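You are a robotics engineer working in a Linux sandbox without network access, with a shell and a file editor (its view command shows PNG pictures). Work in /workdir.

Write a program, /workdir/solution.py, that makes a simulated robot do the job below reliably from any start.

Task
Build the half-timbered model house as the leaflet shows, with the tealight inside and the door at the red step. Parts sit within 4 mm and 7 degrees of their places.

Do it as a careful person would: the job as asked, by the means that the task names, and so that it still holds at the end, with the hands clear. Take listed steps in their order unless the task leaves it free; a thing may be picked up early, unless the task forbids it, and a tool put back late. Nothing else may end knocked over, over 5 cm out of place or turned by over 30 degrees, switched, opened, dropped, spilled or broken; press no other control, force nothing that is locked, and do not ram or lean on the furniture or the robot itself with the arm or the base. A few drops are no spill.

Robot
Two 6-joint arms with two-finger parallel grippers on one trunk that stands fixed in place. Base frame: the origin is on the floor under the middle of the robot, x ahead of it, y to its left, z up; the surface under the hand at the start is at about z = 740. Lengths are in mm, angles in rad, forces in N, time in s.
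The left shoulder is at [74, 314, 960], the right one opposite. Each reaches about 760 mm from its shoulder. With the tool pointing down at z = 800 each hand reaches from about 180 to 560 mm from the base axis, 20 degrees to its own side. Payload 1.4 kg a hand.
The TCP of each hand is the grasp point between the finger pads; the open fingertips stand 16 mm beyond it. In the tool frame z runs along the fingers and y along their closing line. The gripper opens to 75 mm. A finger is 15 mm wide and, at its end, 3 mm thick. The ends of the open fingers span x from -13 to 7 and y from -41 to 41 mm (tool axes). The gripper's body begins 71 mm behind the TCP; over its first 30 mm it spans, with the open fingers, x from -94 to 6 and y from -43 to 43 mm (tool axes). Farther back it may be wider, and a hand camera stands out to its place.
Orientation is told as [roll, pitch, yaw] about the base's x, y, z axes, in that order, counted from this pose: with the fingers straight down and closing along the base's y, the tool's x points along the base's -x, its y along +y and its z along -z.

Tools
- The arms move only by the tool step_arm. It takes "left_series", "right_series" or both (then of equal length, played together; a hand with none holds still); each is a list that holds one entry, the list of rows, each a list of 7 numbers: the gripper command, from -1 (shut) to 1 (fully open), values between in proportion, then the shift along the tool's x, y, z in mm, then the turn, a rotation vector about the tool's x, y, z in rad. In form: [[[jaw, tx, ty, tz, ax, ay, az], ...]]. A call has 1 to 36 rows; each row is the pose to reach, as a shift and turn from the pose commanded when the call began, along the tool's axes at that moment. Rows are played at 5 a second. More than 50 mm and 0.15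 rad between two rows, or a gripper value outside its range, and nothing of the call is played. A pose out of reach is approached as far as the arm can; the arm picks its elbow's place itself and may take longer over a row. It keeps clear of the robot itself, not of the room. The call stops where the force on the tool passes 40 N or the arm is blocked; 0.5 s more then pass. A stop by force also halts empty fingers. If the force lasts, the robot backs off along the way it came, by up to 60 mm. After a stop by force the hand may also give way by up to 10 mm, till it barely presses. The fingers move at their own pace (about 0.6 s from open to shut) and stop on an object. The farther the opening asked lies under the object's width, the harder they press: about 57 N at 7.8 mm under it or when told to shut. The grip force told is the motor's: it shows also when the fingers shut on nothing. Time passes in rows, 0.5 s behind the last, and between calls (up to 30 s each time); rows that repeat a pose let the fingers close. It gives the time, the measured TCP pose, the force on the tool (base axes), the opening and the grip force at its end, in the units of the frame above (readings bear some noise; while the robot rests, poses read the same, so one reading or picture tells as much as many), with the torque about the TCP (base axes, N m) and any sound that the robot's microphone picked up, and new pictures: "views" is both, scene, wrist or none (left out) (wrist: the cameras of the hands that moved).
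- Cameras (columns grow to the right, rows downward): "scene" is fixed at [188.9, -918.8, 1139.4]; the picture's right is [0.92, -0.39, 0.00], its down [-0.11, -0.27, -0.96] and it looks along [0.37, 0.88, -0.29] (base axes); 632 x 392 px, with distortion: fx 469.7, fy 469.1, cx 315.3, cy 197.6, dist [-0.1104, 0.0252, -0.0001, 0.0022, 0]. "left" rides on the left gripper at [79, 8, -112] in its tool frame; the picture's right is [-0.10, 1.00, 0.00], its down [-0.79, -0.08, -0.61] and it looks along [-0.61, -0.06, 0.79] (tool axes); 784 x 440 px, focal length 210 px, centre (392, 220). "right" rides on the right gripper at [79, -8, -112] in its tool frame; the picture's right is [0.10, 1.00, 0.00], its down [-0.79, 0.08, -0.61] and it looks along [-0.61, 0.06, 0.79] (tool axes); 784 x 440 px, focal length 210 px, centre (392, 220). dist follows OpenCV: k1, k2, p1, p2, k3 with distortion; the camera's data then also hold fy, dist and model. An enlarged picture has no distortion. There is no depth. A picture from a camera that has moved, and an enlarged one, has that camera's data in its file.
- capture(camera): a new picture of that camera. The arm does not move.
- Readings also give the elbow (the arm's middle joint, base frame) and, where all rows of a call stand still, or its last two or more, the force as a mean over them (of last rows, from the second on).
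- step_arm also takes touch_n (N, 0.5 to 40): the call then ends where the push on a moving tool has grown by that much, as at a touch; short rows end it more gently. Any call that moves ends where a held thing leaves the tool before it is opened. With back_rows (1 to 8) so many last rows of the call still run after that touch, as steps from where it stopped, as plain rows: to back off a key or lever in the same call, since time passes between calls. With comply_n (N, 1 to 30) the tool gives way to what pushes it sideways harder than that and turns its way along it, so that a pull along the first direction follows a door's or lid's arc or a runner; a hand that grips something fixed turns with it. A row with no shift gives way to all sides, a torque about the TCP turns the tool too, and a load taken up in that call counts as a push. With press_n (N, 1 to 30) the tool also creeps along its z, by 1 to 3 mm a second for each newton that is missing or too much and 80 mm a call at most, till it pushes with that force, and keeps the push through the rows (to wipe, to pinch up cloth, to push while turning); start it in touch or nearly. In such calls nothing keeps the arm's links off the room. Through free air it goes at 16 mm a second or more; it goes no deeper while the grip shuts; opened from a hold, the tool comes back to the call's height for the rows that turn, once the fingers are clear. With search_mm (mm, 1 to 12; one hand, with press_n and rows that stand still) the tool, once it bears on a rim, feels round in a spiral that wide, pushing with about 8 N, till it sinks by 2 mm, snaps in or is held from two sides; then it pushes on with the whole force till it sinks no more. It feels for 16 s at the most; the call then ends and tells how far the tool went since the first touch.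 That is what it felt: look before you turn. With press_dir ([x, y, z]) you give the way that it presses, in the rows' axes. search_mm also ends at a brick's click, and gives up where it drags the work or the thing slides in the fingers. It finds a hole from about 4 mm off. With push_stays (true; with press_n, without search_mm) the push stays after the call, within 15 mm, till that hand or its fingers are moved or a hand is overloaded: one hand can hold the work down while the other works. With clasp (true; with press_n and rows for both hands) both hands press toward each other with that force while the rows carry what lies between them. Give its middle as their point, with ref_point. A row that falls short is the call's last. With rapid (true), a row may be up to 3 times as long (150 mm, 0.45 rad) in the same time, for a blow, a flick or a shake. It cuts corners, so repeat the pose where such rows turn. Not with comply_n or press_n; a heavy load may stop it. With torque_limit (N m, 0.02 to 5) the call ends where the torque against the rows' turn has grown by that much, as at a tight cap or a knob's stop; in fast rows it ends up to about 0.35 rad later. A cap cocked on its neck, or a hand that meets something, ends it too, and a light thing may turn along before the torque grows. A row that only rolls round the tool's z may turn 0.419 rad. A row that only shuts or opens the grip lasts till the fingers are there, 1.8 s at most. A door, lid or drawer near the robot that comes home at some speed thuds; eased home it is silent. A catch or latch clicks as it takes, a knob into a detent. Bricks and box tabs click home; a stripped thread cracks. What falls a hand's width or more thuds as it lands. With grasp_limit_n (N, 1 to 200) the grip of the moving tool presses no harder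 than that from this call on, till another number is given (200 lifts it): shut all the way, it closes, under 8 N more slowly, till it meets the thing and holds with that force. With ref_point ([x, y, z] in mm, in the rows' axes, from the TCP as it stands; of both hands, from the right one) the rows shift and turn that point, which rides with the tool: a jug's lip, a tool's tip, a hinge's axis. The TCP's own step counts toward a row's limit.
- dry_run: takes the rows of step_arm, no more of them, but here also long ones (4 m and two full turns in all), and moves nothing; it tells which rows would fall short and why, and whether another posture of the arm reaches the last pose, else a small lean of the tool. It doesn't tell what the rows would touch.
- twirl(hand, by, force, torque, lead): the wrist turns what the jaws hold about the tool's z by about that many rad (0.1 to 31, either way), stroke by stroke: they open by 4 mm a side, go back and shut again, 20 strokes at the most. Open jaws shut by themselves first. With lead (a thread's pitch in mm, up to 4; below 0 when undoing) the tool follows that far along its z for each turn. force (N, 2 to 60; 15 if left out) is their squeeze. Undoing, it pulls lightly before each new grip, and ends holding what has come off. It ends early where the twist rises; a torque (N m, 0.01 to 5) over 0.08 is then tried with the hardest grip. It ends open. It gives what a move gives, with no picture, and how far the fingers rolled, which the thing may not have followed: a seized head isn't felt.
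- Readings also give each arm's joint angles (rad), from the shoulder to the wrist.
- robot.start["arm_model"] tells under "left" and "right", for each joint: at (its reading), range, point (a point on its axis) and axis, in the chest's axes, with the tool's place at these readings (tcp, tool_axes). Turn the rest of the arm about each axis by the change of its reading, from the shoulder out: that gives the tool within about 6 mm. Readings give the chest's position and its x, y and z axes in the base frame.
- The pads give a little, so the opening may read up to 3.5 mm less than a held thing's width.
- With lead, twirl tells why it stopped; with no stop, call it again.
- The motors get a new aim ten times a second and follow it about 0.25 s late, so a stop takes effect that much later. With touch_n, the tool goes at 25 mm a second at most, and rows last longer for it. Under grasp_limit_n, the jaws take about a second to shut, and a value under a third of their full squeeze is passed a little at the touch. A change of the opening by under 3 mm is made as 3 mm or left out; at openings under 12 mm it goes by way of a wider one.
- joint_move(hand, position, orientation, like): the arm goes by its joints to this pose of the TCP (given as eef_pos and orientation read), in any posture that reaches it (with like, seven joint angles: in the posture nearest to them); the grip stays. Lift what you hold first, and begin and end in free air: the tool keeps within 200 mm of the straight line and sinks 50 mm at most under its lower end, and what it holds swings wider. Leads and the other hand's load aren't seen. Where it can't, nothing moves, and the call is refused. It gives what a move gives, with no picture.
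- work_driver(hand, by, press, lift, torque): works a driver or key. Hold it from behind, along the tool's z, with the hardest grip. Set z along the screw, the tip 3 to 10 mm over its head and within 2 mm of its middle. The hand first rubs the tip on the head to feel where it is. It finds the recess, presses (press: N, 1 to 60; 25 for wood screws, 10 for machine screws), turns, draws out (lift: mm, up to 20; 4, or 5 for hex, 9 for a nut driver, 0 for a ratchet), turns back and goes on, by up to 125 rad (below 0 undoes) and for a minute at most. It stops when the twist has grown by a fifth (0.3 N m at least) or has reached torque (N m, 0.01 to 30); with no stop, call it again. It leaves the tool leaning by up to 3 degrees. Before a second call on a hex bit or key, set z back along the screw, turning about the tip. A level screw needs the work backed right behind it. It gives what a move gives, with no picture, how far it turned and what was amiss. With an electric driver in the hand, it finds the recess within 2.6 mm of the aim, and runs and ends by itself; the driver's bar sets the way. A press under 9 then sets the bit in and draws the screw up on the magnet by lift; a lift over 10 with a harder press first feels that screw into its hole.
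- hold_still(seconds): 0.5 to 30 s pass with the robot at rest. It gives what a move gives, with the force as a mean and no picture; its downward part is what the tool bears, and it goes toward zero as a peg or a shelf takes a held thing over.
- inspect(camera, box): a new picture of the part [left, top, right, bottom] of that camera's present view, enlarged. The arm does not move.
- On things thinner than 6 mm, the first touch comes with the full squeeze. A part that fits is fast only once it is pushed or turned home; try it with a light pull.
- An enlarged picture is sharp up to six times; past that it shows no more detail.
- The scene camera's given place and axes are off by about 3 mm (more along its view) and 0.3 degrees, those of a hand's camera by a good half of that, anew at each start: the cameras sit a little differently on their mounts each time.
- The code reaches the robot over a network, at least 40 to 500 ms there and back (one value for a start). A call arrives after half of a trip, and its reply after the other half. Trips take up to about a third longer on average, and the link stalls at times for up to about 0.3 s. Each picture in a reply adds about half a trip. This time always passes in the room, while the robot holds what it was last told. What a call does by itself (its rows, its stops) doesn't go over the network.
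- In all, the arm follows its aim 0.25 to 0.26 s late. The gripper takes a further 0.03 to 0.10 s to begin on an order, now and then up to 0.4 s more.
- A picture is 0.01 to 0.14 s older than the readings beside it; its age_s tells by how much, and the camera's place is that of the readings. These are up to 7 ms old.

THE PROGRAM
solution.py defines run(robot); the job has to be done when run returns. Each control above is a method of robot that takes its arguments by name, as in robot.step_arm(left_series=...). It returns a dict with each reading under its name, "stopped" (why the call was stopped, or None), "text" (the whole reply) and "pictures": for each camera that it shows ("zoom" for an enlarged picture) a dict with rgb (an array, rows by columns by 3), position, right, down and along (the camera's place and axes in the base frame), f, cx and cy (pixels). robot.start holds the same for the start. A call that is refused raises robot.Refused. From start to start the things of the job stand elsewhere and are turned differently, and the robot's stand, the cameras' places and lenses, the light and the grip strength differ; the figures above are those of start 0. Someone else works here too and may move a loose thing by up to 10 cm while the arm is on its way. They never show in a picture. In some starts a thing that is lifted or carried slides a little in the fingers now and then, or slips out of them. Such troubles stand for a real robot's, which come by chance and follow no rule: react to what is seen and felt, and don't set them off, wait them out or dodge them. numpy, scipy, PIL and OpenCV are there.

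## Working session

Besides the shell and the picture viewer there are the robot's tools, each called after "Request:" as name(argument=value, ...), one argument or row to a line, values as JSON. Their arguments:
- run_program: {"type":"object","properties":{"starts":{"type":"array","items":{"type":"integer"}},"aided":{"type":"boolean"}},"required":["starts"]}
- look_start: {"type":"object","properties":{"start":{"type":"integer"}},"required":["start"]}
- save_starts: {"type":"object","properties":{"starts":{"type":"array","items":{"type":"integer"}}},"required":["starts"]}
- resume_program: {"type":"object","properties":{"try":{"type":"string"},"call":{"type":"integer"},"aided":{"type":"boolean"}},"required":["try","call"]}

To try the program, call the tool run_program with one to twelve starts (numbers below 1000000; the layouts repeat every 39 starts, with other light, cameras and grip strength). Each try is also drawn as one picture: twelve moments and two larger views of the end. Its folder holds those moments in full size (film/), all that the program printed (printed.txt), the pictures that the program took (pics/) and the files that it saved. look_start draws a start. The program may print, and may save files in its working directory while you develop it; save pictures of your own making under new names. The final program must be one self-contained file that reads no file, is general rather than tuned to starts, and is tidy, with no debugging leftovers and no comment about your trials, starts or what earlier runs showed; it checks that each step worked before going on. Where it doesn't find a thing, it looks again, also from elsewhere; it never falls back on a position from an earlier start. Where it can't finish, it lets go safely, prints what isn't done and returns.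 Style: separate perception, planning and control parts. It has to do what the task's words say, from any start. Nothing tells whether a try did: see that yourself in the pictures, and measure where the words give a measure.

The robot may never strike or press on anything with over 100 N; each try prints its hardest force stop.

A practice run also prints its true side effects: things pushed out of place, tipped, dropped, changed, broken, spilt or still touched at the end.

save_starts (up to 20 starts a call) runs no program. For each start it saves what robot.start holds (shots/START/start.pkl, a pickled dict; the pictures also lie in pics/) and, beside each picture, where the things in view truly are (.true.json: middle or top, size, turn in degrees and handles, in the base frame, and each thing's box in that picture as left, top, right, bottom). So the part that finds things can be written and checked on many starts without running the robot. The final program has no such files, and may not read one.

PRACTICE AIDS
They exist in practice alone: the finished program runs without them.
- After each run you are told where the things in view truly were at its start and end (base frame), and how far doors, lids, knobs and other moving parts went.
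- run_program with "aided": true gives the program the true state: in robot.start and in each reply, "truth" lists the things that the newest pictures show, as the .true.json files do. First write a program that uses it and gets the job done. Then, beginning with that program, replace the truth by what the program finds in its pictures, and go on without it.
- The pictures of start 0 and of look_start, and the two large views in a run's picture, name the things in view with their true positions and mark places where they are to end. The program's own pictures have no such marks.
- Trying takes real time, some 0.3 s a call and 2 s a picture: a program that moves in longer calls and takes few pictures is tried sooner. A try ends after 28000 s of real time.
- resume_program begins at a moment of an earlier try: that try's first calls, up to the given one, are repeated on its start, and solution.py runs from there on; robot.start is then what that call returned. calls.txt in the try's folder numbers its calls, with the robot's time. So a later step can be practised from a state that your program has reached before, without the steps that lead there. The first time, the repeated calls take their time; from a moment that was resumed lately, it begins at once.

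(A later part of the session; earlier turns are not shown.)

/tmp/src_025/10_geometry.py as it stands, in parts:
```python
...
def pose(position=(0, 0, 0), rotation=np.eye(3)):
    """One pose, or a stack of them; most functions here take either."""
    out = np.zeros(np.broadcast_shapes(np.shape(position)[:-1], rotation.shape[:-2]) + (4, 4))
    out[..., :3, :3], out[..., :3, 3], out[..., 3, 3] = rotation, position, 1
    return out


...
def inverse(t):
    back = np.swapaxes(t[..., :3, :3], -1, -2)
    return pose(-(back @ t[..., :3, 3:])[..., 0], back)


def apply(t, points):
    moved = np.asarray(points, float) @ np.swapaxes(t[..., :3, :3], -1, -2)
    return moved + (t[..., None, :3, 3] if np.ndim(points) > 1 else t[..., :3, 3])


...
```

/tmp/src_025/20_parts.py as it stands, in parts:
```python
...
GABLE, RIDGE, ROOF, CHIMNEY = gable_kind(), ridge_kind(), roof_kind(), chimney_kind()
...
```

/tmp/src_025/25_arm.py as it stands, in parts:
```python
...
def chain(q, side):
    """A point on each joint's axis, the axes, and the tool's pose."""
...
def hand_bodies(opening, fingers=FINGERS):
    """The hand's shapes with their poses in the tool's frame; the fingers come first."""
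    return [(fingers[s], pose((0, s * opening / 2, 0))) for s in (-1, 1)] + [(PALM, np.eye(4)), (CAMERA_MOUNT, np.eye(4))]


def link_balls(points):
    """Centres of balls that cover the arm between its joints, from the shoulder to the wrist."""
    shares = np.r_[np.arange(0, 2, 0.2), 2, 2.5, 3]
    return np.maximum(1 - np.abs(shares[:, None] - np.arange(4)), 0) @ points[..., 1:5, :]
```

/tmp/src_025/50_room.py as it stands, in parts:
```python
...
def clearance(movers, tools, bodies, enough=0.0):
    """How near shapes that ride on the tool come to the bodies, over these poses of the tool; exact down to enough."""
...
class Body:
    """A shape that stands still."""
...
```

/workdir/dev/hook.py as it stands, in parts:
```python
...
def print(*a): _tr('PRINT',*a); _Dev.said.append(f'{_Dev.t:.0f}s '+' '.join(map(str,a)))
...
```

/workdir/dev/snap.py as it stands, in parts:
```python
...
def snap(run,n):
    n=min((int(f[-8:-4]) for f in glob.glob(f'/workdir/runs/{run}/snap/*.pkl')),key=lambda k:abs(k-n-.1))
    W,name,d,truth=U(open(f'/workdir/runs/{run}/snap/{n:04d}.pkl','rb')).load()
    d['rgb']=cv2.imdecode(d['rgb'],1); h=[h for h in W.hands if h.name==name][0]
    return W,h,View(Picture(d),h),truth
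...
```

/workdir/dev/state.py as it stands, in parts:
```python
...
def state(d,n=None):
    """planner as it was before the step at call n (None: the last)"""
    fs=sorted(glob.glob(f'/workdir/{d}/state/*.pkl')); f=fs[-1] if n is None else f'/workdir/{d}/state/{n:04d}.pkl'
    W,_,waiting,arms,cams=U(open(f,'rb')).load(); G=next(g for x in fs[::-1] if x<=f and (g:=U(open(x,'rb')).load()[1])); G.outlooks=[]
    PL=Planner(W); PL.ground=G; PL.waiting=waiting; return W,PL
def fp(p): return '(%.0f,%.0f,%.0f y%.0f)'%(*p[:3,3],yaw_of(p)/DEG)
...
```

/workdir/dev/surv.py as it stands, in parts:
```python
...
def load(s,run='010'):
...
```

```bash
cd /workdir && sed -n '/c512 SET/,/c535/p' runs/025_start183/trace.txt | cut -c1-150 | grep -v "view" | tail -n 50; cat dev/snap.py | head -n 40
```

```text
 986.4 c524     fit timber frame q0.77 n576 [0.1 0.6 -0.2][0.0 -0.0 -0.2] 
 986.4 c524     fit gable q0.70 n567 [-0.4 -0.3 -0.0][-0.1 0.3 -0.3] 
 986.4 c524     fit gable q0.70 n568 [-0.4 -0.4 -0.0][-0.1 0.3 -0.3] wide
 986.4 c525     fit plinth q0.65 n232 [-0.6 0.0 -1.2][0.1 -0.1 0.0] 
 986.4 c525     fit timber frame q0.67 n328 [0.5 -0.5 -0.9][-0.2 0.3 -0.4] 
 986.4 c525     fit gable q0.83 n740 [-1.7 0.2 -0.4][-0.4 0.2 -0.3] 
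 986.4 c525     fit gable q0.83 n741 [-1.6 0.2 -0.3][-0.4 0.2 -0.3] wide
 986.4 c525   work [-1.2 -2.2 9.6][-1.2 0.5 -0.2] seat [-0.7 -0.5] sd [0.14 0.17 0.17 0.11 0.08 0.09]
 992.7 c526   press 13 to 6.2 f0 [1.6 -1.3 7.9][-0.8 0.1 -0.2] aim [-0.1 0.2] [1.0 1.9] w 7.0
 994.8 c527   press 6 to 2.9 f0.0 [1.1 -1.4 5.3][-0.8 0.2 -0.0] aim [-0.1 0.2] [1.0 1.9] w 7.0
 997.0 c528   press 6 to -1.0 f0.0 [0.7 -1.5 1.3][-0.8 0.1 -0.0] aim [-0.1 0.2] [1.0 1.9] w 7.0
 999.0 c529   press 6 to -1.0 f0.7 [1.6 -2.1 1.3][-1.1 0.1 0.2] aim [-0.1 0.2] [1.0 1.9] w 7.0
1001.2 c531   jaw 26 -> 26.3 grip 0.0
1003.1 c532   glide miss [-0.8 0.3 0.5] w 26.3
1003.1 c534     fit plinth q0.43 n451 [2.0 0.1 -0.5][0.7 -0.2 0.4] 
1003.1 c534     fit plinth q0.44 n443 [2.5 0.4 -0.1][-0.0 -0.3 0.7] wide
1003.1 c534     fit plinth q0.71 n306 [-0.3 0.1 -1.0][0.2 -0.0 0.2] 
1003.1 c534     fit plinth q0.70 n306 [-0.3 0.1 -1.0][0.2 -0.0 0.2] wide
1003.1 c534     fit gable q0.83 n739 [-1.3 0.1 -1.1][0.1 0.2 0.5] 
1003.1 c534     fit gable q0.83 n739 [-1.5 0.1 -1.2][0.1 0.2 0.5] wide
1003.1 c534     fit door panel q0.59 n46 [-1.5 -1.7 2.4][-0.3 0.0 -0.2] 
1003.1 c534     fit door panel q0.00 n0 [-0.0 -0.0 0.0][0.0 0.0 0.0] 
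1003.1 c534     fit window panel q0.93 n72 [-1.1 0.7 0.5][0.0 -0.1 0.3] 
1003.1 c534     fit window panel q0.00 n0 [0.0 0.0 0.0][0.0 0.0 0.0] 
1003.1 c534     fit plaster panel q0.00 n0 [-0.0 -0.0 0.0][0.0 0.0 0.0] 
1003.1 c534     fit plaster panel q0.00 n0 [-0.0 -0.0 0.0][0.0 0.0 0.0] 
1003.1 c534     fit plaster panel q0.00 n0 [0.0 0.0 0.0][0.0 0.0 0.0] 
1003.1 c534     fit plaster panel q0.00 n0 [0.0 0.0 0.0][0.0 0.0 0.0] 
1003.1 c534     fit brick panel q0.00 n0 [0.0 -0.0 0.0][0.0 0.0 0.0] 
1003.1 c534     fit brick panel q0.80 n73 [-0.6 0.1 -0.1][-0.0 0.1 0.0] 
1003.1 c534     fit brick panel q0.00 n0 [-0.0 0.0 0.0][0.0 0.0 0.0] 
1003.1 c534     fit brick panel q0.77 n232 [-0.5 0.1 -0.3][0.3 -0.1 0.2] 
1003.1 c534     fit corner post q0.00 n0 [-0.0 -0.0 0.0][0.0 0.0 0.0] 
1003.1 c534     fit corner post q0.66 n177 [-0.1 0.0 0.8][0.4 0.1 1.3] 
1003.1 c534     fit corner post q0.75 n20 [-1.6 1.1 0.0][0.0 0.0 -0.2] 
1003.1 c534     fit corner post q0.76 n80 [-0.0 0.2 0.0][-0.0 0.0 0.3] 
1003.1 c534     fit corner post q0.00 n0 [0.0 0.0 0.0][0.0 0.0 0.0] 
1003.1 c534     fit corner post q0.62 n110 [0.5 -0.1 -0.2][-0.0 -0.1 0.2] 
1003.1 c534     fit corner post q0.00 n0 [0.0 -0.0 0.0][0.0 0.0 0.0] 
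1003.1 c534     fit corner post q0.66 n17 [-1.3 0.5 0.1][-0.1 -0.2 -0.1] 
1003.1 c534     fit wall post q0.77 n31 [-0.1 0.1 -0.1][-0.0 -0.1 0.0] 
1003.1 c534     fit wall post q0.84 n32 [0.2 0.9 -0.2][0.0 0.0 0.1] 
1003.1 c534     fit wall post q0.00 n0 [-0.0 -0.0 0.0][0.0 0.0 0.0] 
1003.1 c534     fit wall post q0.00 n0 [-0.0 -0.0 0.0][0.0 0.0 0.0] 
1003.1 c534     fit timber frame q0.72 n343 [-3.3 -1.9 1.1][-0.6 0.1 0.3] 
1003.1 c534     fit gable q0.87 n544 [2.6 -1.1 -0.0][0.1 -0.8 0.5] 
1003.1 c534     fit gable q0.12 n658 [1.4 -0.6 -0.8][1.1 -0.2 0.6] 
1003.1 c534     fit gable q0.10 n34 [-0.0 -0.1 0.1][-0.0 0.0 -0.0] 
1003.1 c534 PRINT Setback: the gable isn't where it was.
1003.1 c534 SEARCH gable (410,53,857 y168)
exec(open('/workdir/dev/plan.py').read().split("def lean")[0])
def snap(run,n):
    n=min((int(f[-8:-4]) for f in glob.glob(f'/workdir/runs/{run}/snap/*.pkl')),key=lambda k:abs(k-n-.1))
    W,name,d,truth=U(open(f'/workdir/runs/{run}/snap/{n:04d}.pkl','rb')).load()
    d['rgb']=cv2.imdecode(d['rgb'],1); h=[h for h in W.hands if h.name==name][0]
    return W,h,View(Picture(d),h),truth
def wire(im,v,W,things=None,col=(0,255,255),sc=1):
    S=Sight(W); cam=v.hand.camera
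    for t in things or W.things:
        e=Edges(v.picture,Group([(t.kind.shape,np.eye(4))]),inverse(cam.pose)@t.pose,S.bodies(cam,[t])+[(TABLE_TOP,inverse(cam.pose))],900)
        for p in e.pixels: cv2.circle(im,tuple(int(a) for a in np.rint(((p+.5)*sc-.5)*8)),4,col,-1,cv2.LINE_AA,3)
    return im
if __name__=='__main__':
    ims=[]; run=sys.argv[1]
    for a in sys.argv[2:]:
        raw=a.endswith('r'); n=int(a.rstrip('r')); W,h,v,tr=snap(run,n); im=show(v.picture)
        if not raw: wire(im,v,W)
        cv2.putText(im,f'{n}',(5,20),0,.7,(255,255,255),2); ims.append(im)
    tile(ims,2)
```

```bash
cd /workdir && grep -E "SHOVE|TAKE|SET|PRINT|SEARCH|FOUND|STOPPED|DONE|SOUND" runs/025_start180/trace.txt | cut -c1-130 | uniq -f2 | awk '$1>500 && $1<830'; sed -n '/c415 SET/,/c427 PRINT/p' runs/025_start180/trace.txt | cut -c1-150
```

```text
 536.4 c276 DONE plaster panel [-1.0 -0.4 0.1][-0.9 -0.1 -0.1]
 536.4 c276 TAKE plaster panel left (512,307,744 y-91) cost 0.3 lean 20 slack 0 grip [0.0 0.0 62.0] cpu 92
 554.4 c284 SET plaster panel (388,95,764 y177) cost 0.2 lean 20 
 612.3 c316 DONE plaster panel [-0.4 -0.6 -0.0][-0.9 -0.0 -0.0]
 612.3 c316 TAKE brick panel left (559,415,744 y-91) cost 0.5 lean 20 slack 0 grip [0.0 0.0 62.0] cpu 105
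 633.1 c325 SET brick panel (427,138,764 y87) cost 0.3 lean 20 
 774.7 c398 PRINT Setback: the wall post isn't where it was.
 774.7 c398 SEARCH wall post (350,97,764 y-3)
 798.6 c405 FOUND wall post (350,97,764 y-2) up [-0.0 0.1 1.0]
 798.6 c405 TAKE brick panel left (558,306,743 y-91) cost 0.4 lean 10 slack 0 grip [0.0 0.0 62.0] cpu 142
 817.8 c415 SET brick panel (277,145,764 y87) cost 0.6 lean 10 
 828.8 c419 PRINT Setback: the plinth isn't where it was.
 828.8 c419 SEARCH plinth (352,141,740 y177)
 817.8 c415 SET brick panel (277,145,764 y87) cost 0.6 lean 10 
 825.3 c417   travel left 3 [280 146 958] w 5.0
 828.8 c418   travel right 2 [448 -15 1004] w 75.0
 828.8 c419   view left zoom 1.6
 828.8 c419     fit plinth q0.46 n514 [0.0 0.6 3.2][0.2 -0.3 0.1] 
 828.8 c419     fit plinth q0.46 n504 [0.1 0.5 3.3][0.2 -0.3 0.0] wide
 828.8 c419 PRINT Setback: the plinth isn't where it was.
 828.8 c419 SEARCH plinth (352,141,740 y177)
 828.8 c420   view left zoom 2.2
 828.8 c421   view right zoom 2.7
 828.8 c421     fit plinth q0.40 n518 [1.0 0.5 2.7][0.6 -0.4 -0.8] wide
 828.8 c421     fit plinth q0.30 n524 [-0.4 -1.4 1.4][-0.3 -0.0 -1.8] wide
 828.8 c421     fit plinth q0.29 n532 [0.6 -0.0 1.6][-0.3 0.1 -1.3] wide
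 828.8 c421     fit plinth q0.40 n520 [-0.2 -1.1 2.7][0.6 -0.4 -0.3] wide
 828.8 c421     fit plinth q0.28 n408 [0.4 1.5 -0.9][0.5 0.7 0.6] wide
 828.8 c421     fit plinth q0.24 n469 [-0.6 -1.7 -2.1][-0.6 0.0 0.6] wide
 835.9 c422   travel right 2 [376 -291 960] w 75.0
 840.1 c423   travel left 2 [273 19 971] w 5.0
 840.1 c424   view left zoom 1.9
 840.1 c424     fit plinth q0.59 n515 [-0.8 2.2 0.2][0.5 -0.2 1.1] wide
 840.1 c424     fit plinth q0.38 n544 [0.7 -2.3 0.1][-0.7 0.3 0.9] wide
 840.1 c424 FOUND plinth (354,142,740 y177) up [0.0 0.0 1.0]
 840.1 c424 SET brick panel (279,145,764 y87) cost 1.0 lean 10 
 845.9 c425   travel left 3 [281 146 957] w 5.0
 850.3 c426   travel right 2 [408 -4 1061] w 75.0
 850.3 c427   view left zoom 1.6
 850.3 c427     fit plinth q0.45 n510 [1.1 -1.6 2.9][0.4 -0.5 0.2] 
 850.3 c427     fit plinth q0.46 n504 [1.2 -1.6 3.1][0.4 -0.7 0.2] wide
 850.3 c427 PRINT Setback: the plinth isn't where it was.
```

```bash
cd /workdir && ls runs/025_start183/snap | awk -F. '$1>508 && $1<540' | tr '\n' ' '; python3 dev/snap.py 025_start183 515r 516r 525r 533r 534r 535r; grep -E "travel|glide|settle|press" runs/025_start183/trace.txt | awk '$1>935 && $1<1004' | cut -c1-150
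```

```text
0509.pkl 0515.pkl 0516.pkl 0518.pkl 0519.pkl 0521.pkl 0522.pkl 0524.pkl 0525.pkl 0533.pkl 0534.pkl 0535.pkl 0536.pkl  938.7 c499   glide miss [0.4 -1.3 -1.7] w 0.0
 947.4 c504   travel right 3 [687 -373 830] w 75.1
 951.0 c507   glide miss [2.2 1.1 3.7] w 75.1
 955.1 c510   settle miss [-0.8 -1.1 -1.3] [0.0 0.0 -0.2] sag [-0.0 0.0 0.5]
 958.5 c512   glide miss [0.0 0.1 -2.9] w 7.0
 963.9 c513   travel right 4 [265 77 945] w 7.0
 967.5 c514   travel left 3 [104 113 1115] w 74.7
 974.1 c517   settle miss [0.7 1.5 3.2] [0.7 -0.3 -0.2] sag [-0.1 -0.0 0.4]
 980.2 c520   press 13 to 6.2 f0 [-0.9 -4.0 10.7][-1.2 0.4 0.2] aim [0.0 0.0] [0.0 0.0] w 7.0
 986.4 c523   press 13 to 6.2 f0 [0.5 -2.5 9.5][-1.0 0.2 -0.2] aim [0.0 0.0] [0.6 1.0] w 7.0
 992.7 c526   press 13 to 6.2 f0 [1.6 -1.3 7.9][-0.8 0.1 -0.2] aim [-0.1 0.2] [1.0 1.9] w 7.0
 994.8 c527   press 6 to 2.9 f0.0 [1.1 -1.4 5.3][-0.8 0.2 -0.0] aim [-0.1 0.2] [1.0 1.9] w 7.0
 997.0 c528   press 6 to -1.0 f0.0 [0.7 -1.5 1.3][-0.8 0.1 -0.0] aim [-0.1 0.2] [1.0 1.9] w 7.0
 999.0 c529   press 6 to -1.0 f0.7 [1.6 -2.1 1.3][-1.1 0.1 0.2] aim [-0.1 0.2] [1.0 1.9] w 7.0
1003.1 c532   glide miss [-0.8 0.3 0.5] w 26.3
```

View /workdir/v/m.png

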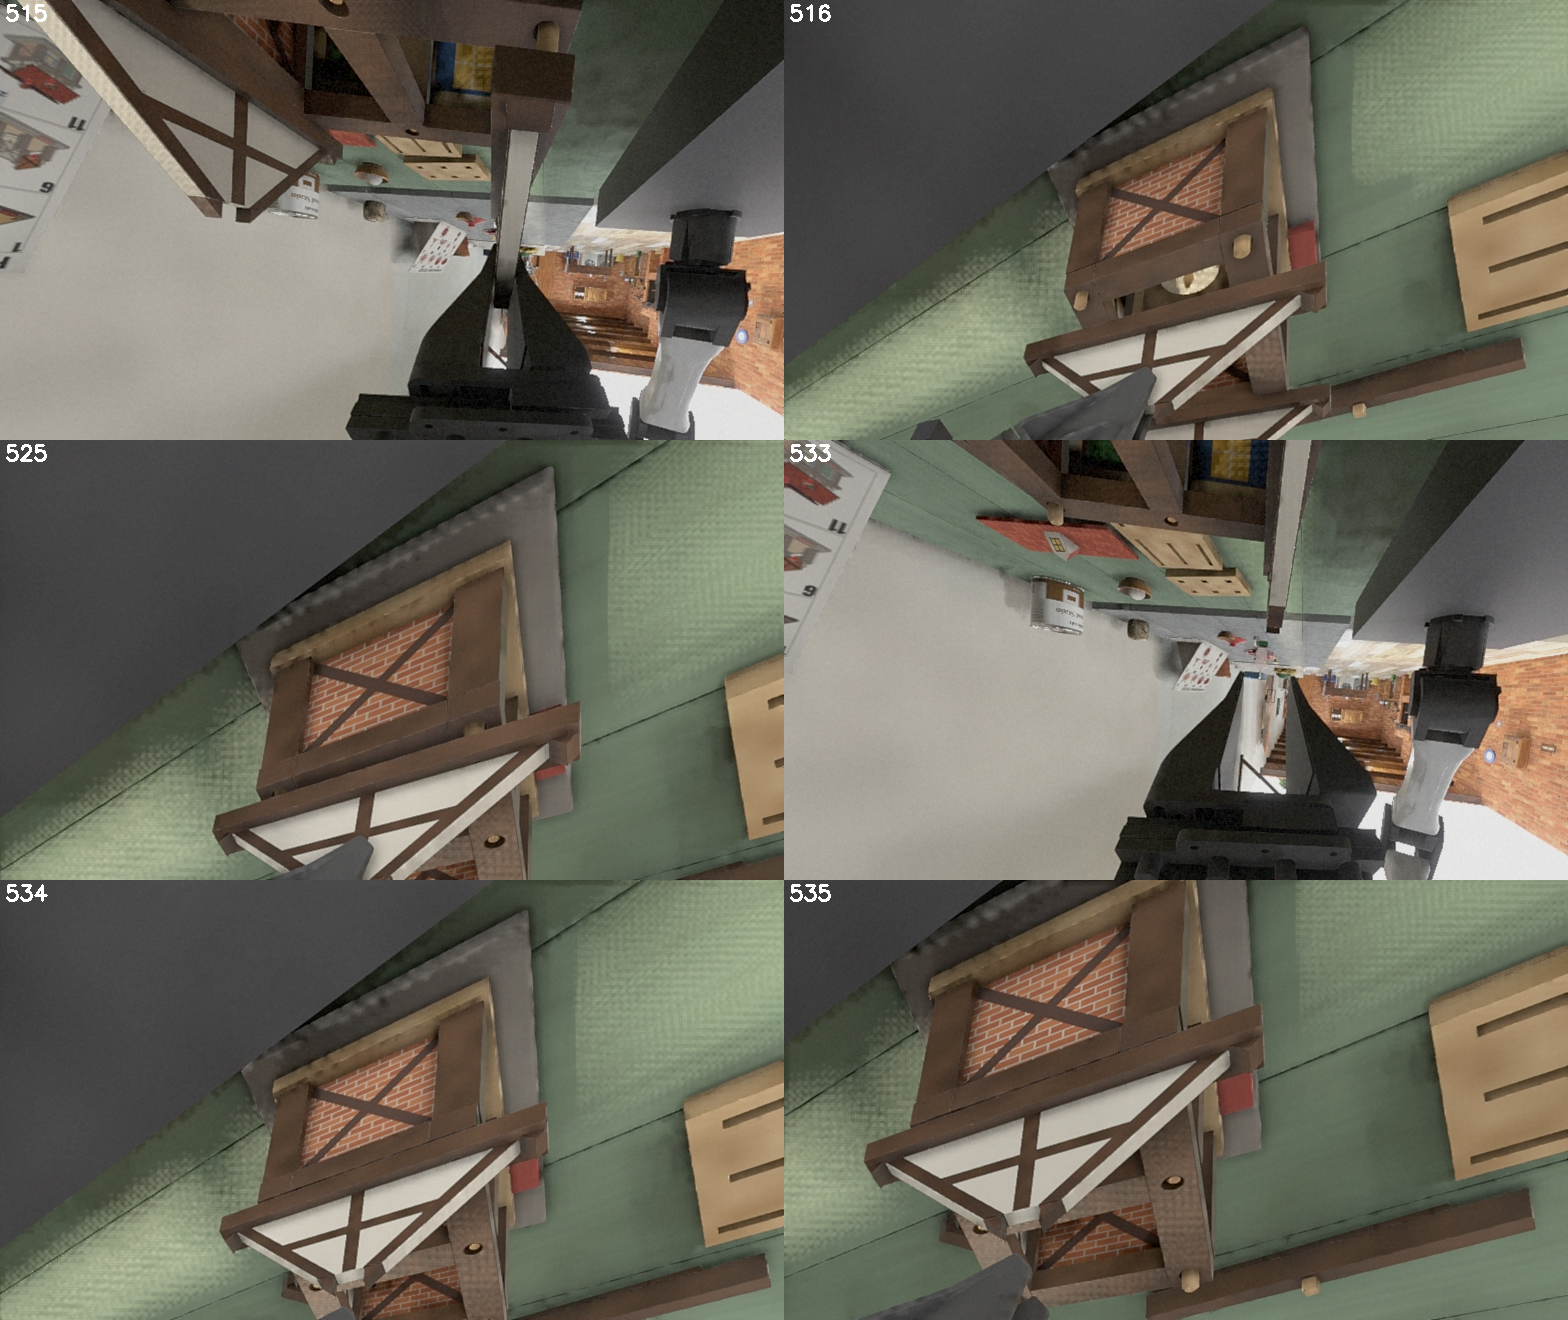

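```bash
cd /workdir && python3 dev/snap.py 025_start183 518r 519r 521r 524r; cat > /tmp/t52.py <<'EOF'
exec(open('/workdir/dev/state.py').read())
for n in (515,518,521,524,533):
    W,h,v,_=snap('025_start183',n); h=W.hands[1]
    g=[t for t in W.things if t.kind is GABLE and t.built][0]
    B=[Body(g.kind.hull,g.pose)]
    NEAR=80
    print(n,fp(h.pose),'joints',h.joints.round(2),[round(clearance([m],h.pose[None],B),1) for m in hand_bodies(h.opening)],'gable in tool',apply(inverse(h.pose)@g.pose,np.array([(0,-80,0),(0,0,66),(0,80,0)])).round(0).tolist())
    print('   balls',link_balls(chain(h.joints,1)[0])[-5:].round(0).tolist())
EOF
python3 /tmp/t52.py
```

```text
515 (266,77,945 y78) joints [ 0.97  0.05  2.19 -0.04  1.26 -0.22] [80, 80, 80, 80] gable in tool [[23.0, -143.0, 122.0], [14.0, -145.0, 18.0], [114.0, -146.0, -10.0]]
   balls [[157.0, -158.0, 1161.0], [183.0, -120.0, 1140.0], [208.0, -82.0, 1119.0], [225.0, -58.0, 1097.0], [242.0, -33.0, 1075.0]]
518 (262,77,930 y77) joints [ 0.98  0.07  2.23 -0.1   1.27 -0.22] [80, 80, 80, 80] gable in tool [[12.0, -147.0, 115.0], [2.0, -149.0, 11.0], [102.0, -149.0, -17.0]]
   balls [[155.0, -156.0, 1152.0], [180.0, -119.0, 1128.0], [205.0, -82.0, 1104.0], [221.0, -58.0, 1083.0], [237.0, -33.0, 1061.0]]
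521 (264,78,922 y77) joints [ 0.98  0.09  2.26 -0.17  1.26 -0.22] [80, 80, 80, 80] gable in tool [[9.0, -146.0, 108.0], [-2.0, -148.0, 5.0], [97.0, -147.0, -25.0]]
   balls [[157.0, -156.0, 1145.0], [181.0, -120.0, 1119.0], [205.0, -84.0, 1093.0], [222.0, -59.0, 1072.0], [239.0, -34.0, 1051.0]]
524 (263,77,920 y77) joints [ 0.98  0.09  2.25 -0.15  1.27 -0.22] [80, 80, 80, 80] gable in tool [[4.0, -147.0, 108.0], [-6.0, -149.0, 5.0], [94.0, -150.0, -24.0]]
   balls [[157.0, -155.0, 1145.0], [181.0, -118.0, 1120.0], [205.0, -82.0, 1094.0], [221.0, -58.0, 1072.0], [238.0, -33.0, 1051.0]]
533 (263,79,969 y77) joints [ 0.98  0.01  2.14  0.03  1.26 -0.22] [80, 80, 80, 80] gable in tool [[47.0, -148.0, 133.0], [36.0, -149.0, 30.0], [136.0, -149.0, -1.0]]
   balls [[152.0, -162.0, 1174.0], [178.0, -122.0, 1157.0], [205.0, -83.0, 1140.0], [221.0, -58.0, 1119.0], [238.0, -33.0, 1097.0]]
```

View /workdir/v/m.png

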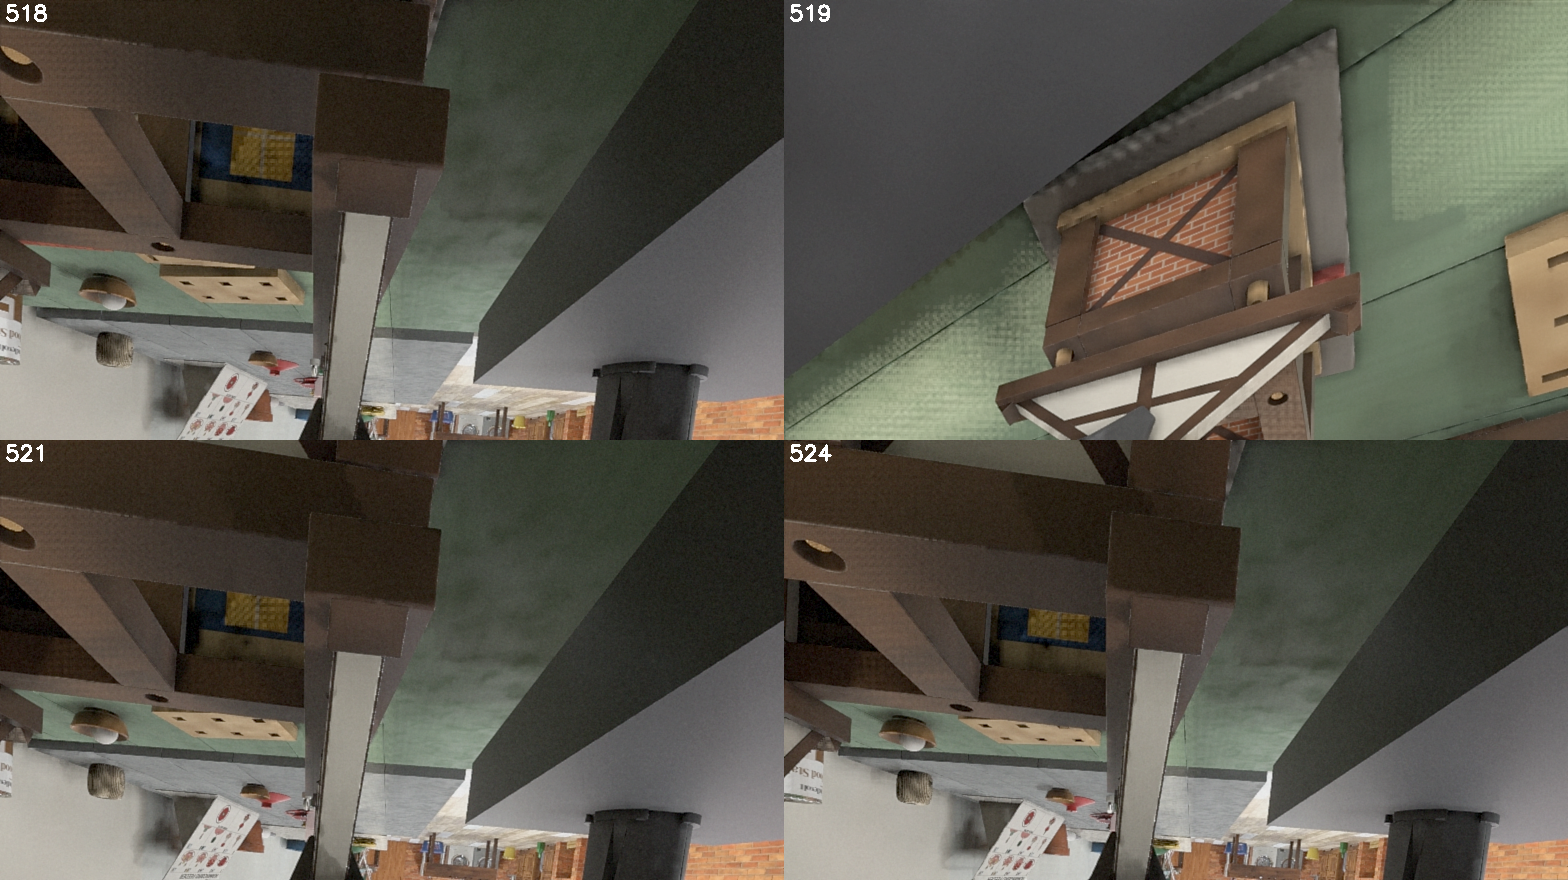

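```bash
cd /workdir && cat > /tmp/t53.py <<'EOF'
import pickle,sys
c=pickle.load(open(f'/workdir/runs/{sys.argv[1]}/calls.pkl','rb'))
for x in c:
    if int(sys.argv[2])<=x['n']<=int(sys.argv[3]) and x['name']!='inspect':
        r=x['reply']; s=x.get('side') or x['args'].get('hand','left')
        ex=[l for l in r['text'].split('\n') if not l.startswith(('left','right','chest','time','stops so'))]
        print(x['n'],x['name'],s,r.get('time_s'),r[s+'_eef_pos'],'F',r[s+'_force'],'M',r[s+'_moment'],r[s+'_width'],ex)
EOF
python3 /tmp/t53.py 025_start183 513 533; ls runs/025_start183/ runs/025_start183/film; grep -n "fit gable" runs/025_start183/trace.txt | awk '$2>898 && $2<905' | cut -c1-120;  cat runs/025_start183/printed.txt | tail -n 3 | cut -c1-300
```

```text
513 step_arm right 963.9 [257.7, 86.5, 951.7] F [0.2, 1.4, -0.1] M [0.0, 0.02, -0.02] 7.0 []
514 step_arm left 967.5 [105.5, 124.2, 1109.7] F [1.5, -0.3, 1.7] M [0.02, 0.01, -0.03] 74.7 []
517 step_arm right 974.1 [252.5, 87.6, 937.6] F [0.7, 0.9, -0.8] M [-0.06, -0.01, -0.1] 7.0 []
520 step_arm right 980.2 [253.8, 88.8, 930.0] F [-0.9, 0.3, 0.9] M [-0.03, 0.03, -0.02] 7.0 []
523 step_arm right 986.4 [253.3, 87.8, 927.5] F [-0.3, 0.1, 0.8] M [-0.06, 0.01, -0.03] 7.0 []
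526 step_arm right 992.7 [251.8, 88.0, 925.9] F [-0.2, -0.4, -1.1] M [0.02, 0.02, 0.01] 7.0 []
527 step_arm right 994.8 [252.3, 87.9, 923.2] F [0.0, -0.2, 1.0] M [0.0, 0.01, 0.03] 7.0 []
528 step_arm right 997.0 [252.7, 87.8, 919.2] F [-0.7, -1.8, 0.6] M [0.02, -0.03, 0.02] 7.0 []
529 step_arm right 999.0 [252.0, 88.2, 919.1] F [0.0, -0.4, 3.1] M [-0.22, 0.1, 0.06] 7.0 []
530 step_arm right 1000.1 [252.6, 88.2, 919.9] F [0.4, -0.7, -0.4] M [-0.02, 0.01, -0.03] 7.0 []
531 step_arm right 1001.2 [253.4, 89.6, 921.5] F [0.8, 0.4, -1.0] M [-0.05, 0.01, 0.03] 26.3 []
532 step_arm right 1003.1 [252.8, 89.6, 976.1] F [-1.3, -0.2, -0.9] M [0.02, -0.01, -0.01] 26.3 []
runs/025_start183/:
calls.pkl
calls.txt
film
film.png
pics
printed.txt
snap
solution.py
state
trace.txt
world.pkl

runs/025_start183/film:
00_0s.png
01_47s.png
02_97s.png
03_146s.png
04_207s.png
05_298s.png
06_369s.png
07_516s.png
08_713s.png
09_881s.png
10_1037s.png
11_1167s.png
1363: 902.3 c481     fit gable q0.78 n836 [0.6 0.7 -0.5][-0.1 -0.2 0.1] 
1364: 902.3 c481     fit gable q0.70 n840 [0.4 4.0 4.8][2.2 0.0 0.5] wide
1367: 902.3 c481     fit gable q0.86 n580 [-0.2 0.3 -0.3][-0.1 0.3 0.2] 
1368: 902.3 c481     fit gable q0.87 n572 [-0.5 0.6 -0.5][-0.1 0.4 0.2] wide
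1387: 902.3 c481     fit gable q0.78 n835 [0.1 -0.1 -0.2][0.0 -0.2 -0.0] 
built 15 t 1167 pics 211 cpu 238 e is no way to build the gable in. | 1136s Setback: there is no way to build the gable in. | 1136s Setback: there is no way to build the gable in. | 1136s Setback: there is no way to build the gable in. | 1136s Setback: there is no way to build the gable in. | 1167s 
```

```bash
cd /workdir && cat > /tmp/t54.py <<'EOF'
import pickle,glob,re,collections
C=collections.defaultdict(list)
for f in sorted(glob.glob('/workdir/runs/02[15]_start*/calls.pkl')):
    for x in pickle.load(open(f,'rb')):
        for l in x['reply'].get('text','').split('\n'):
            k=re.sub(r'-?[\d.]+','#',l)[:110]
            C[k].append((f.split('/')[3][-3:],x['n']))
for k,v in C.items():
    if len(v)<400: print(len(v),k,v[:8])
EOF
python3 /tmp/t54.py | cut -c1-260; grep -c SOUND runs/0*/trace.txt | grep -v ":0"; python3 dev/snap.py 025_start183 522r 524r 536r 571r 586r 540r
```

```text
1 stopped in row # (right hand): the arm was blocked; the commanded pose is now the measured one [('137', 44)]
2 stopped in row # (left hand): the arm was blocked (hand on something outside); the commanded pose is now the m [('141', 42), ('171', 44)]
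2 heard: thud [('141', 128), ('189', 607)]
3 stopped in row # (left hand): the held thing left the tool; the commanded pose is now the measured one [('141', 129), ('166', 931), ('178', 685)]
4 stopped in row # (right hand): the held thing left the tool; the commanded pose is now the measured one [('143', 19), ('166', 621), ('171', 628), ('189', 607)]
2 stopped in row # (right hand): the arm was blocked (hand on something outside); the commanded pose is now the  [('143', 52), ('166', 65)]
10 left hand out of reach, approached as far as the arm can: row # (row #: the arm would meet the robot's body; s [('166', 794), ('166', 818), ('166', 841), ('166', 864), ('166', 887), ('166', 889), ('166', 912), ('166', 951)]
runs/017_start35/trace.txt:1
runs/018_start45/trace.txt:1
runs/018_start52/trace.txt:1
runs/021_start141/trace.txt:1
runs/025_start189/trace.txt:1
```

View /workdir/v/m.png

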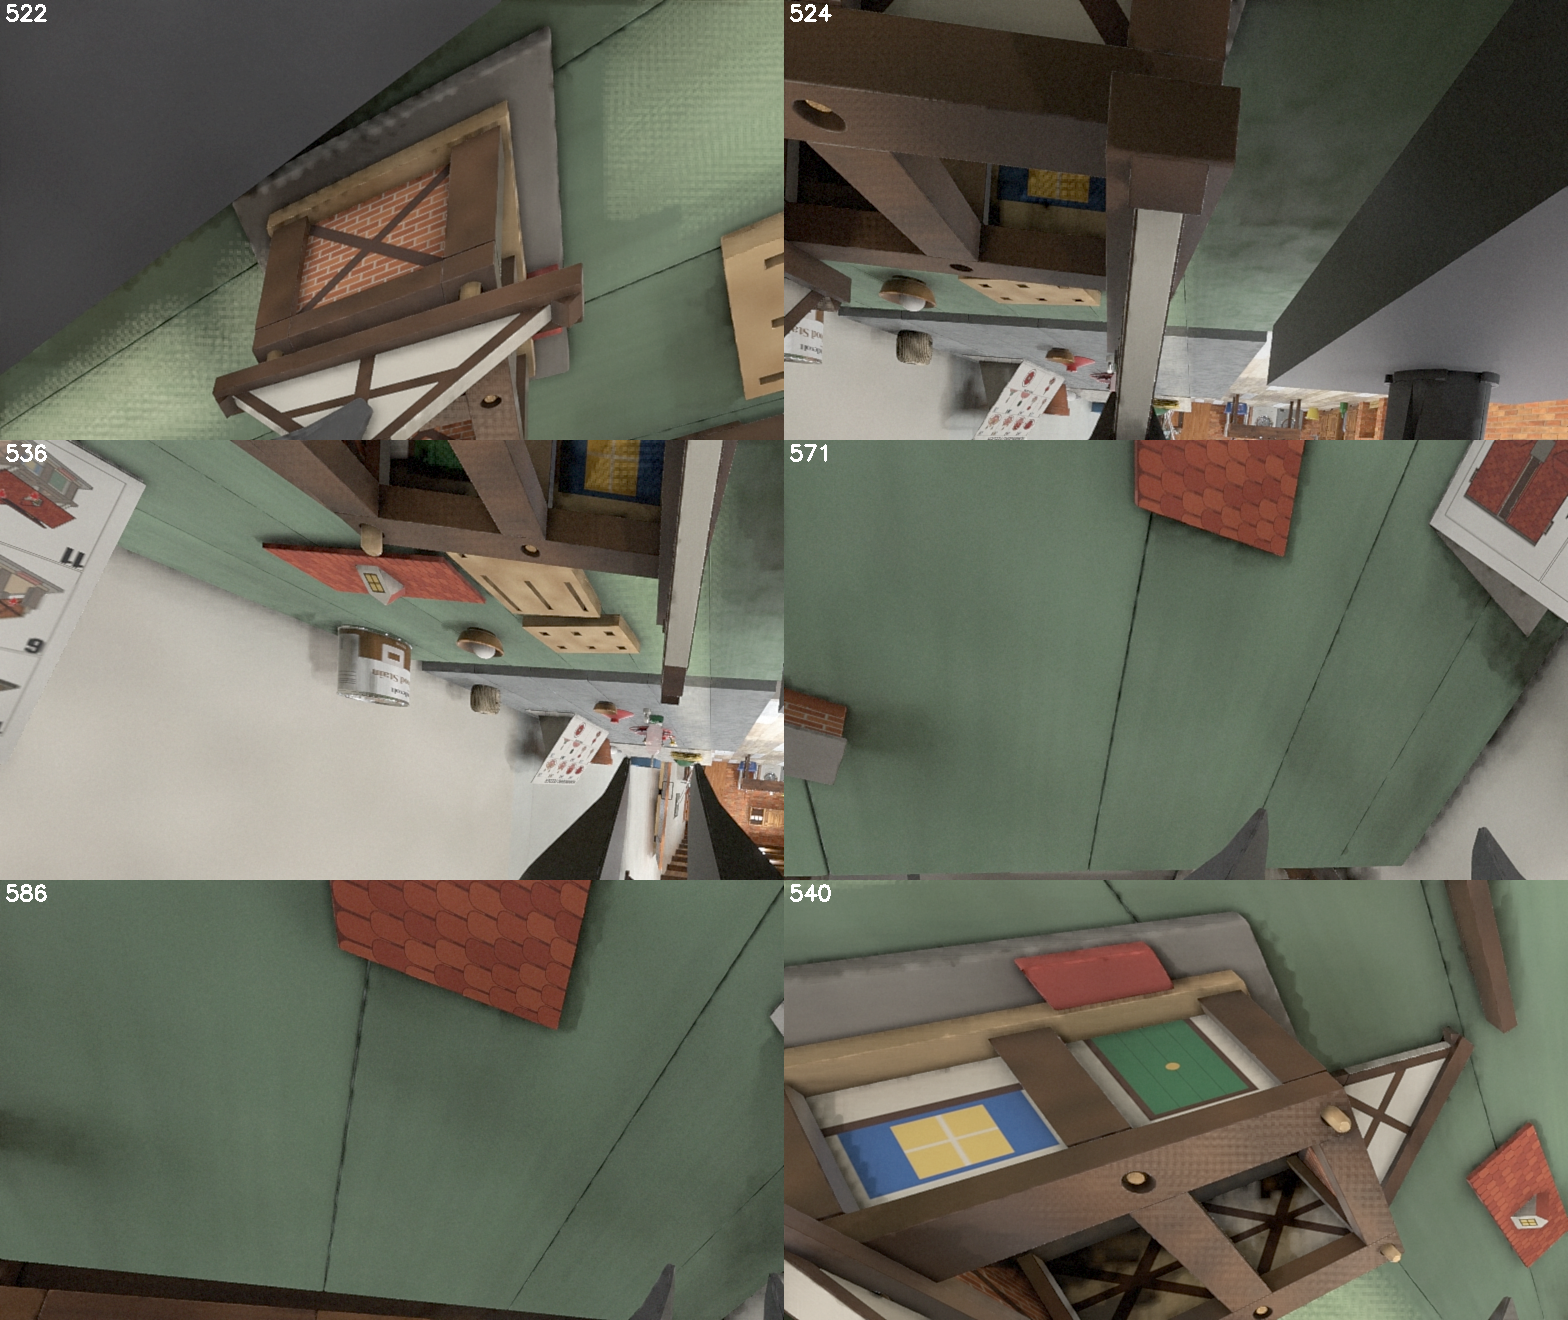

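```bash
cd /workdir && sed -n '/c325 SET/,/c398 PRINT/p' runs/025_start180/trace.txt | grep -E "press|work|glide|settle|jaw" | cut -c1-125 | sed -E 's/ sd .*//'; python3 dev/snap.py 025_start180 329 330 397 398 419 421
```

```text
 643.3 c330   work [4.3 -0.1 122.5][-0.1 -0.7 0.4] seat [0.0 0.0]
 648.6 c331   settle miss [1.9 -0.3 0.1] [-0.1 -0.2 -0.2] sag [-0.1 0.0 0.5]
 648.6 c333   work [-0.6 -1.9 108.8][-0.3 -0.1 -0.2] seat [0.0 0.0]
 654.2 c334   press 13 to 99.2 f0 [0.2 -0.1 96.6][0.1 -0.4 0.2] aim [0.0 0.0] [0.0 0.0] w 5.0
 654.2 c336   work [-0.3 -0.3 96.5][0.1 -0.5 0.5] seat [0.0 0.0]
 659.9 c337   press 13 to 87.2 f0 [-1.0 -0.8 85.8][-0.3 0.1 0.1] aim [0.0 0.0] [0.0 0.0] w 5.0
 659.9 c339   work [-1.9 -0.5 85.6][-0.2 -0.2 0.1] seat [0.0 0.0]
 665.5 c340   press 13 to 74.2 f0 [-1.1 -1.6 77.5][-0.4 0.4 0.1] aim [0.0 0.0] [0.0 0.0] w 5.0
 665.5 c342   work [-1.7 -1.9 77.3][-0.5 0.1 0.2] seat [0.0 0.0]
 671.2 c343   press 13 to 74.2 f0 [-0.4 0.7 77.2][-0.5 0.5 -0.2] aim [0.0 0.0] [0.7 0.8] w 5.0
 671.2 c345   work [-0.7 0.5 76.8][-0.5 0.3 -0.2] seat [0.0 0.0]
 676.9 c346   press 13 to 74.2 f0 [-0.4 0.6 76.9][-0.4 0.2 0.1] aim [0.1 -0.2] [1.0 0.6] w 5.0
 676.9 c348   work [0.8 -0.1 76.5][-0.4 -0.4 0.3] seat [0.0 0.0]
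 682.4 c349   press 13 to 74.2 f0 [0.8 1.9 76.4][-0.1 0.0 0.4] aim [0.4 0.5] [0.6 0.5] w 5.0
 684.6 c350   press 6 to 71.4 f0.0 [-0.5 0.7 76.3][-0.6 0.4 0.3] aim [0.4 0.5] [0.6 0.5] w 5.0
 684.6 c352   work [-1.5 0.7 76.1][-0.5 0.8 0.4] seat [0.0 0.0]
 690.4 c353   press 13 to 74.2 f0 [0.8 -0.8 76.6][-0.4 -0.0 -0.4] aim [0.9 -0.8] [1.4 0.4] w 5.0
 692.7 c354   press 6 to 71.6 f0.0 [1.1 -1.1 76.1][-0.6 0.6 -0.3] aim [0.9 -0.8] [1.4 0.4] w 5.0
 692.7 c356   work [0.5 -1.3 75.9][-0.6 0.3 -0.2] seat [0.0 0.0]
 698.0 c357   press 13 to 74.2 f0 [0.3 -0.5 75.9][-0.5 0.4 -0.7] aim [0.4 -0.4] [1.6 0.6] w 5.0
 700.2 c358   press 6 to 70.9 f0.0 [-0.8 -0.7 75.9][-0.6 0.6 -0.5] aim [0.4 -0.4] [1.6 0.6] w 5.0
 700.2 c360   work [-0.4 -1.3 75.9][-0.6 0.7 -0.3] seat [0.0 0.0]
 705.9 c361   press 13 to 74.2 f0 [1.2 2.7 76.1][-0.2 0.2 -0.7] aim [-0.4 1.3] [1.9 1.0] w 5.0
 708.1 c362   press 6 to 71.1 f0.0 [-1.0 2.6 75.8][-0.8 0.6 -0.8] aim [-0.4 1.3] [1.9 1.0] w 5.0
 708.1 c364   work [-0.5 2.4 75.6][-0.8 0.4 -0.7] seat [0.0 0.0]
 713.7 c365   press 13 to 74.2 f0 [-0.3 1.5 75.9][-0.3 0.1 0.0] aim [-1.6 1.7] [1.9 0.6] w 5.0
 715.9 c366   press 6 to 70.9 f0.0 [-0.6 1.1 75.6][-0.7 0.4 0.1] aim [-1.6 1.7] [1.9 0.6] w 5.0
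 715.9 c368   work [-1.7 1.2 75.6][-0.8 0.5 -0.1] seat [0.0 0.0]
 721.6 c369   press 13 to 74.2 f0 [-0.2 1.5 75.9][-0.4 0.2 0.4] aim [-1.5 1.7] [1.9 0.7] w 5.0
 723.8 c370   press 6 to 70.9 f0.0 [-1.7 1.0 75.5][-0.7 0.7 0.2] aim [-1.5 1.7] [1.9 0.7] w 5.0
 723.8 c372   work [-2.3 1.0 75.6][-0.7 0.8 0.3] seat [0.0 0.0]
 729.4 c373   press 13 to 74.2 f0 [1.9 2.0 78.2][-0.4 0.2 0.7] aim [1.4 1.6] [2.3 1.0] w 5.0
 729.4 c375   work [2.0 2.0 78.4][-0.4 0.4 0.8] seat [0.0 0.0]
 734.9 c376   press 13 to 74.2 f0 [-1.0 2.4 75.9][-0.1 0.2 0.5] aim [-2.0 1.2] [2.0 0.8] w 5.0
 737.1 c377   press 6 to 70.9 f0.0 [-3.1 2.3 75.8][-0.6 0.6 0.2] aim [-2.0 1.2] [2.0 0.8] w 5.0
 737.1 c379   work [-2.8 1.6 75.8][-0.6 0.5 0.3] seat [0.0 0.0]
 743.0 c380   press 13 to 74.2 f0 [2.0 -0.8 75.7][-0.5 0.2 -0.6] aim [0.7 -0.4] [2.4 0.6] w 5.0
 745.3 c381   press 6 to 70.7 f0.0 [1.4 -1.3 75.3][-0.6 0.7 -0.5] aim [0.7 -0.4] [2.4 0.6] w 5.0
 745.3 c383   work [0.6 -1.1 75.4][-0.5 0.6 -0.6] seat [0.0 0.0]
 750.8 c384   press 13 to 74.2 f0 [4.9 1.6 72.6][0.1 -0.2 -0.9] aim [1.2 0.6] [2.4 0.9] w 5.0
 753.0 c385   press 6 to 67.6 f0.0 [3.3 2.9 65.5][-0.1 0.1 -1.0] aim [1.2 0.6] [2.4 0.9] w 5.0
 755.1 c386   press 6 to 49.5 f0.0 [3.9 2.1 49.6][-0.3 0.2 -0.9] aim [1.2 0.6] [2.4 0.9] w 5.0
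 757.3 c387   press 6 to 33.6 f0.0 [4.2 1.2 33.8][-0.2 -0.1 -1.0] aim [1.2 0.6] [2.4 0.9] w 5.0
 759.5 c388   press 6 to 17.8 f0.0 [4.0 0.2 16.5][-0.4 0.0 -0.9] aim [1.2 0.6] [2.4 0.9] w 5.0
 761.7 c389   press 6 to 0.5 f0.0 [4.8 -0.2 4.2][-0.6 -0.0 -0.7] aim [1.2 0.6] [2.4 0.9] w 5.0
 763.8 c390   press 6 to -1.0 f0.0 [4.2 -0.2 3.4][-0.6 0.1 -0.7] aim [1.2 0.6] [2.4 0.9] w 5.0
 766.0 c391   press 6 to -1.0 f1.5 [4.0 -0.1 3.1][-0.6 0.1 -0.8] aim [1.2 0.6] [2.4 0.9] w 5.0
 768.2 c392   press 6 to -1.0 f3.0 [4.4 0.1 3.1][-0.5 -0.0 -0.8] aim [1.2 0.6] [2.4 0.9] w 5.0
 770.4 c393   press 6 to -1.0 f0.7 [4.1 -0.2 3.2][-0.7 0.1 -0.8] aim [1.2 0.6] [2.4 0.9] w 5.0
 772.9 c395   jaw 24 -> 23.9 grip 0.0
 774.7 c396   glide miss [0.6 0.1 -0.3] w 23.9
```

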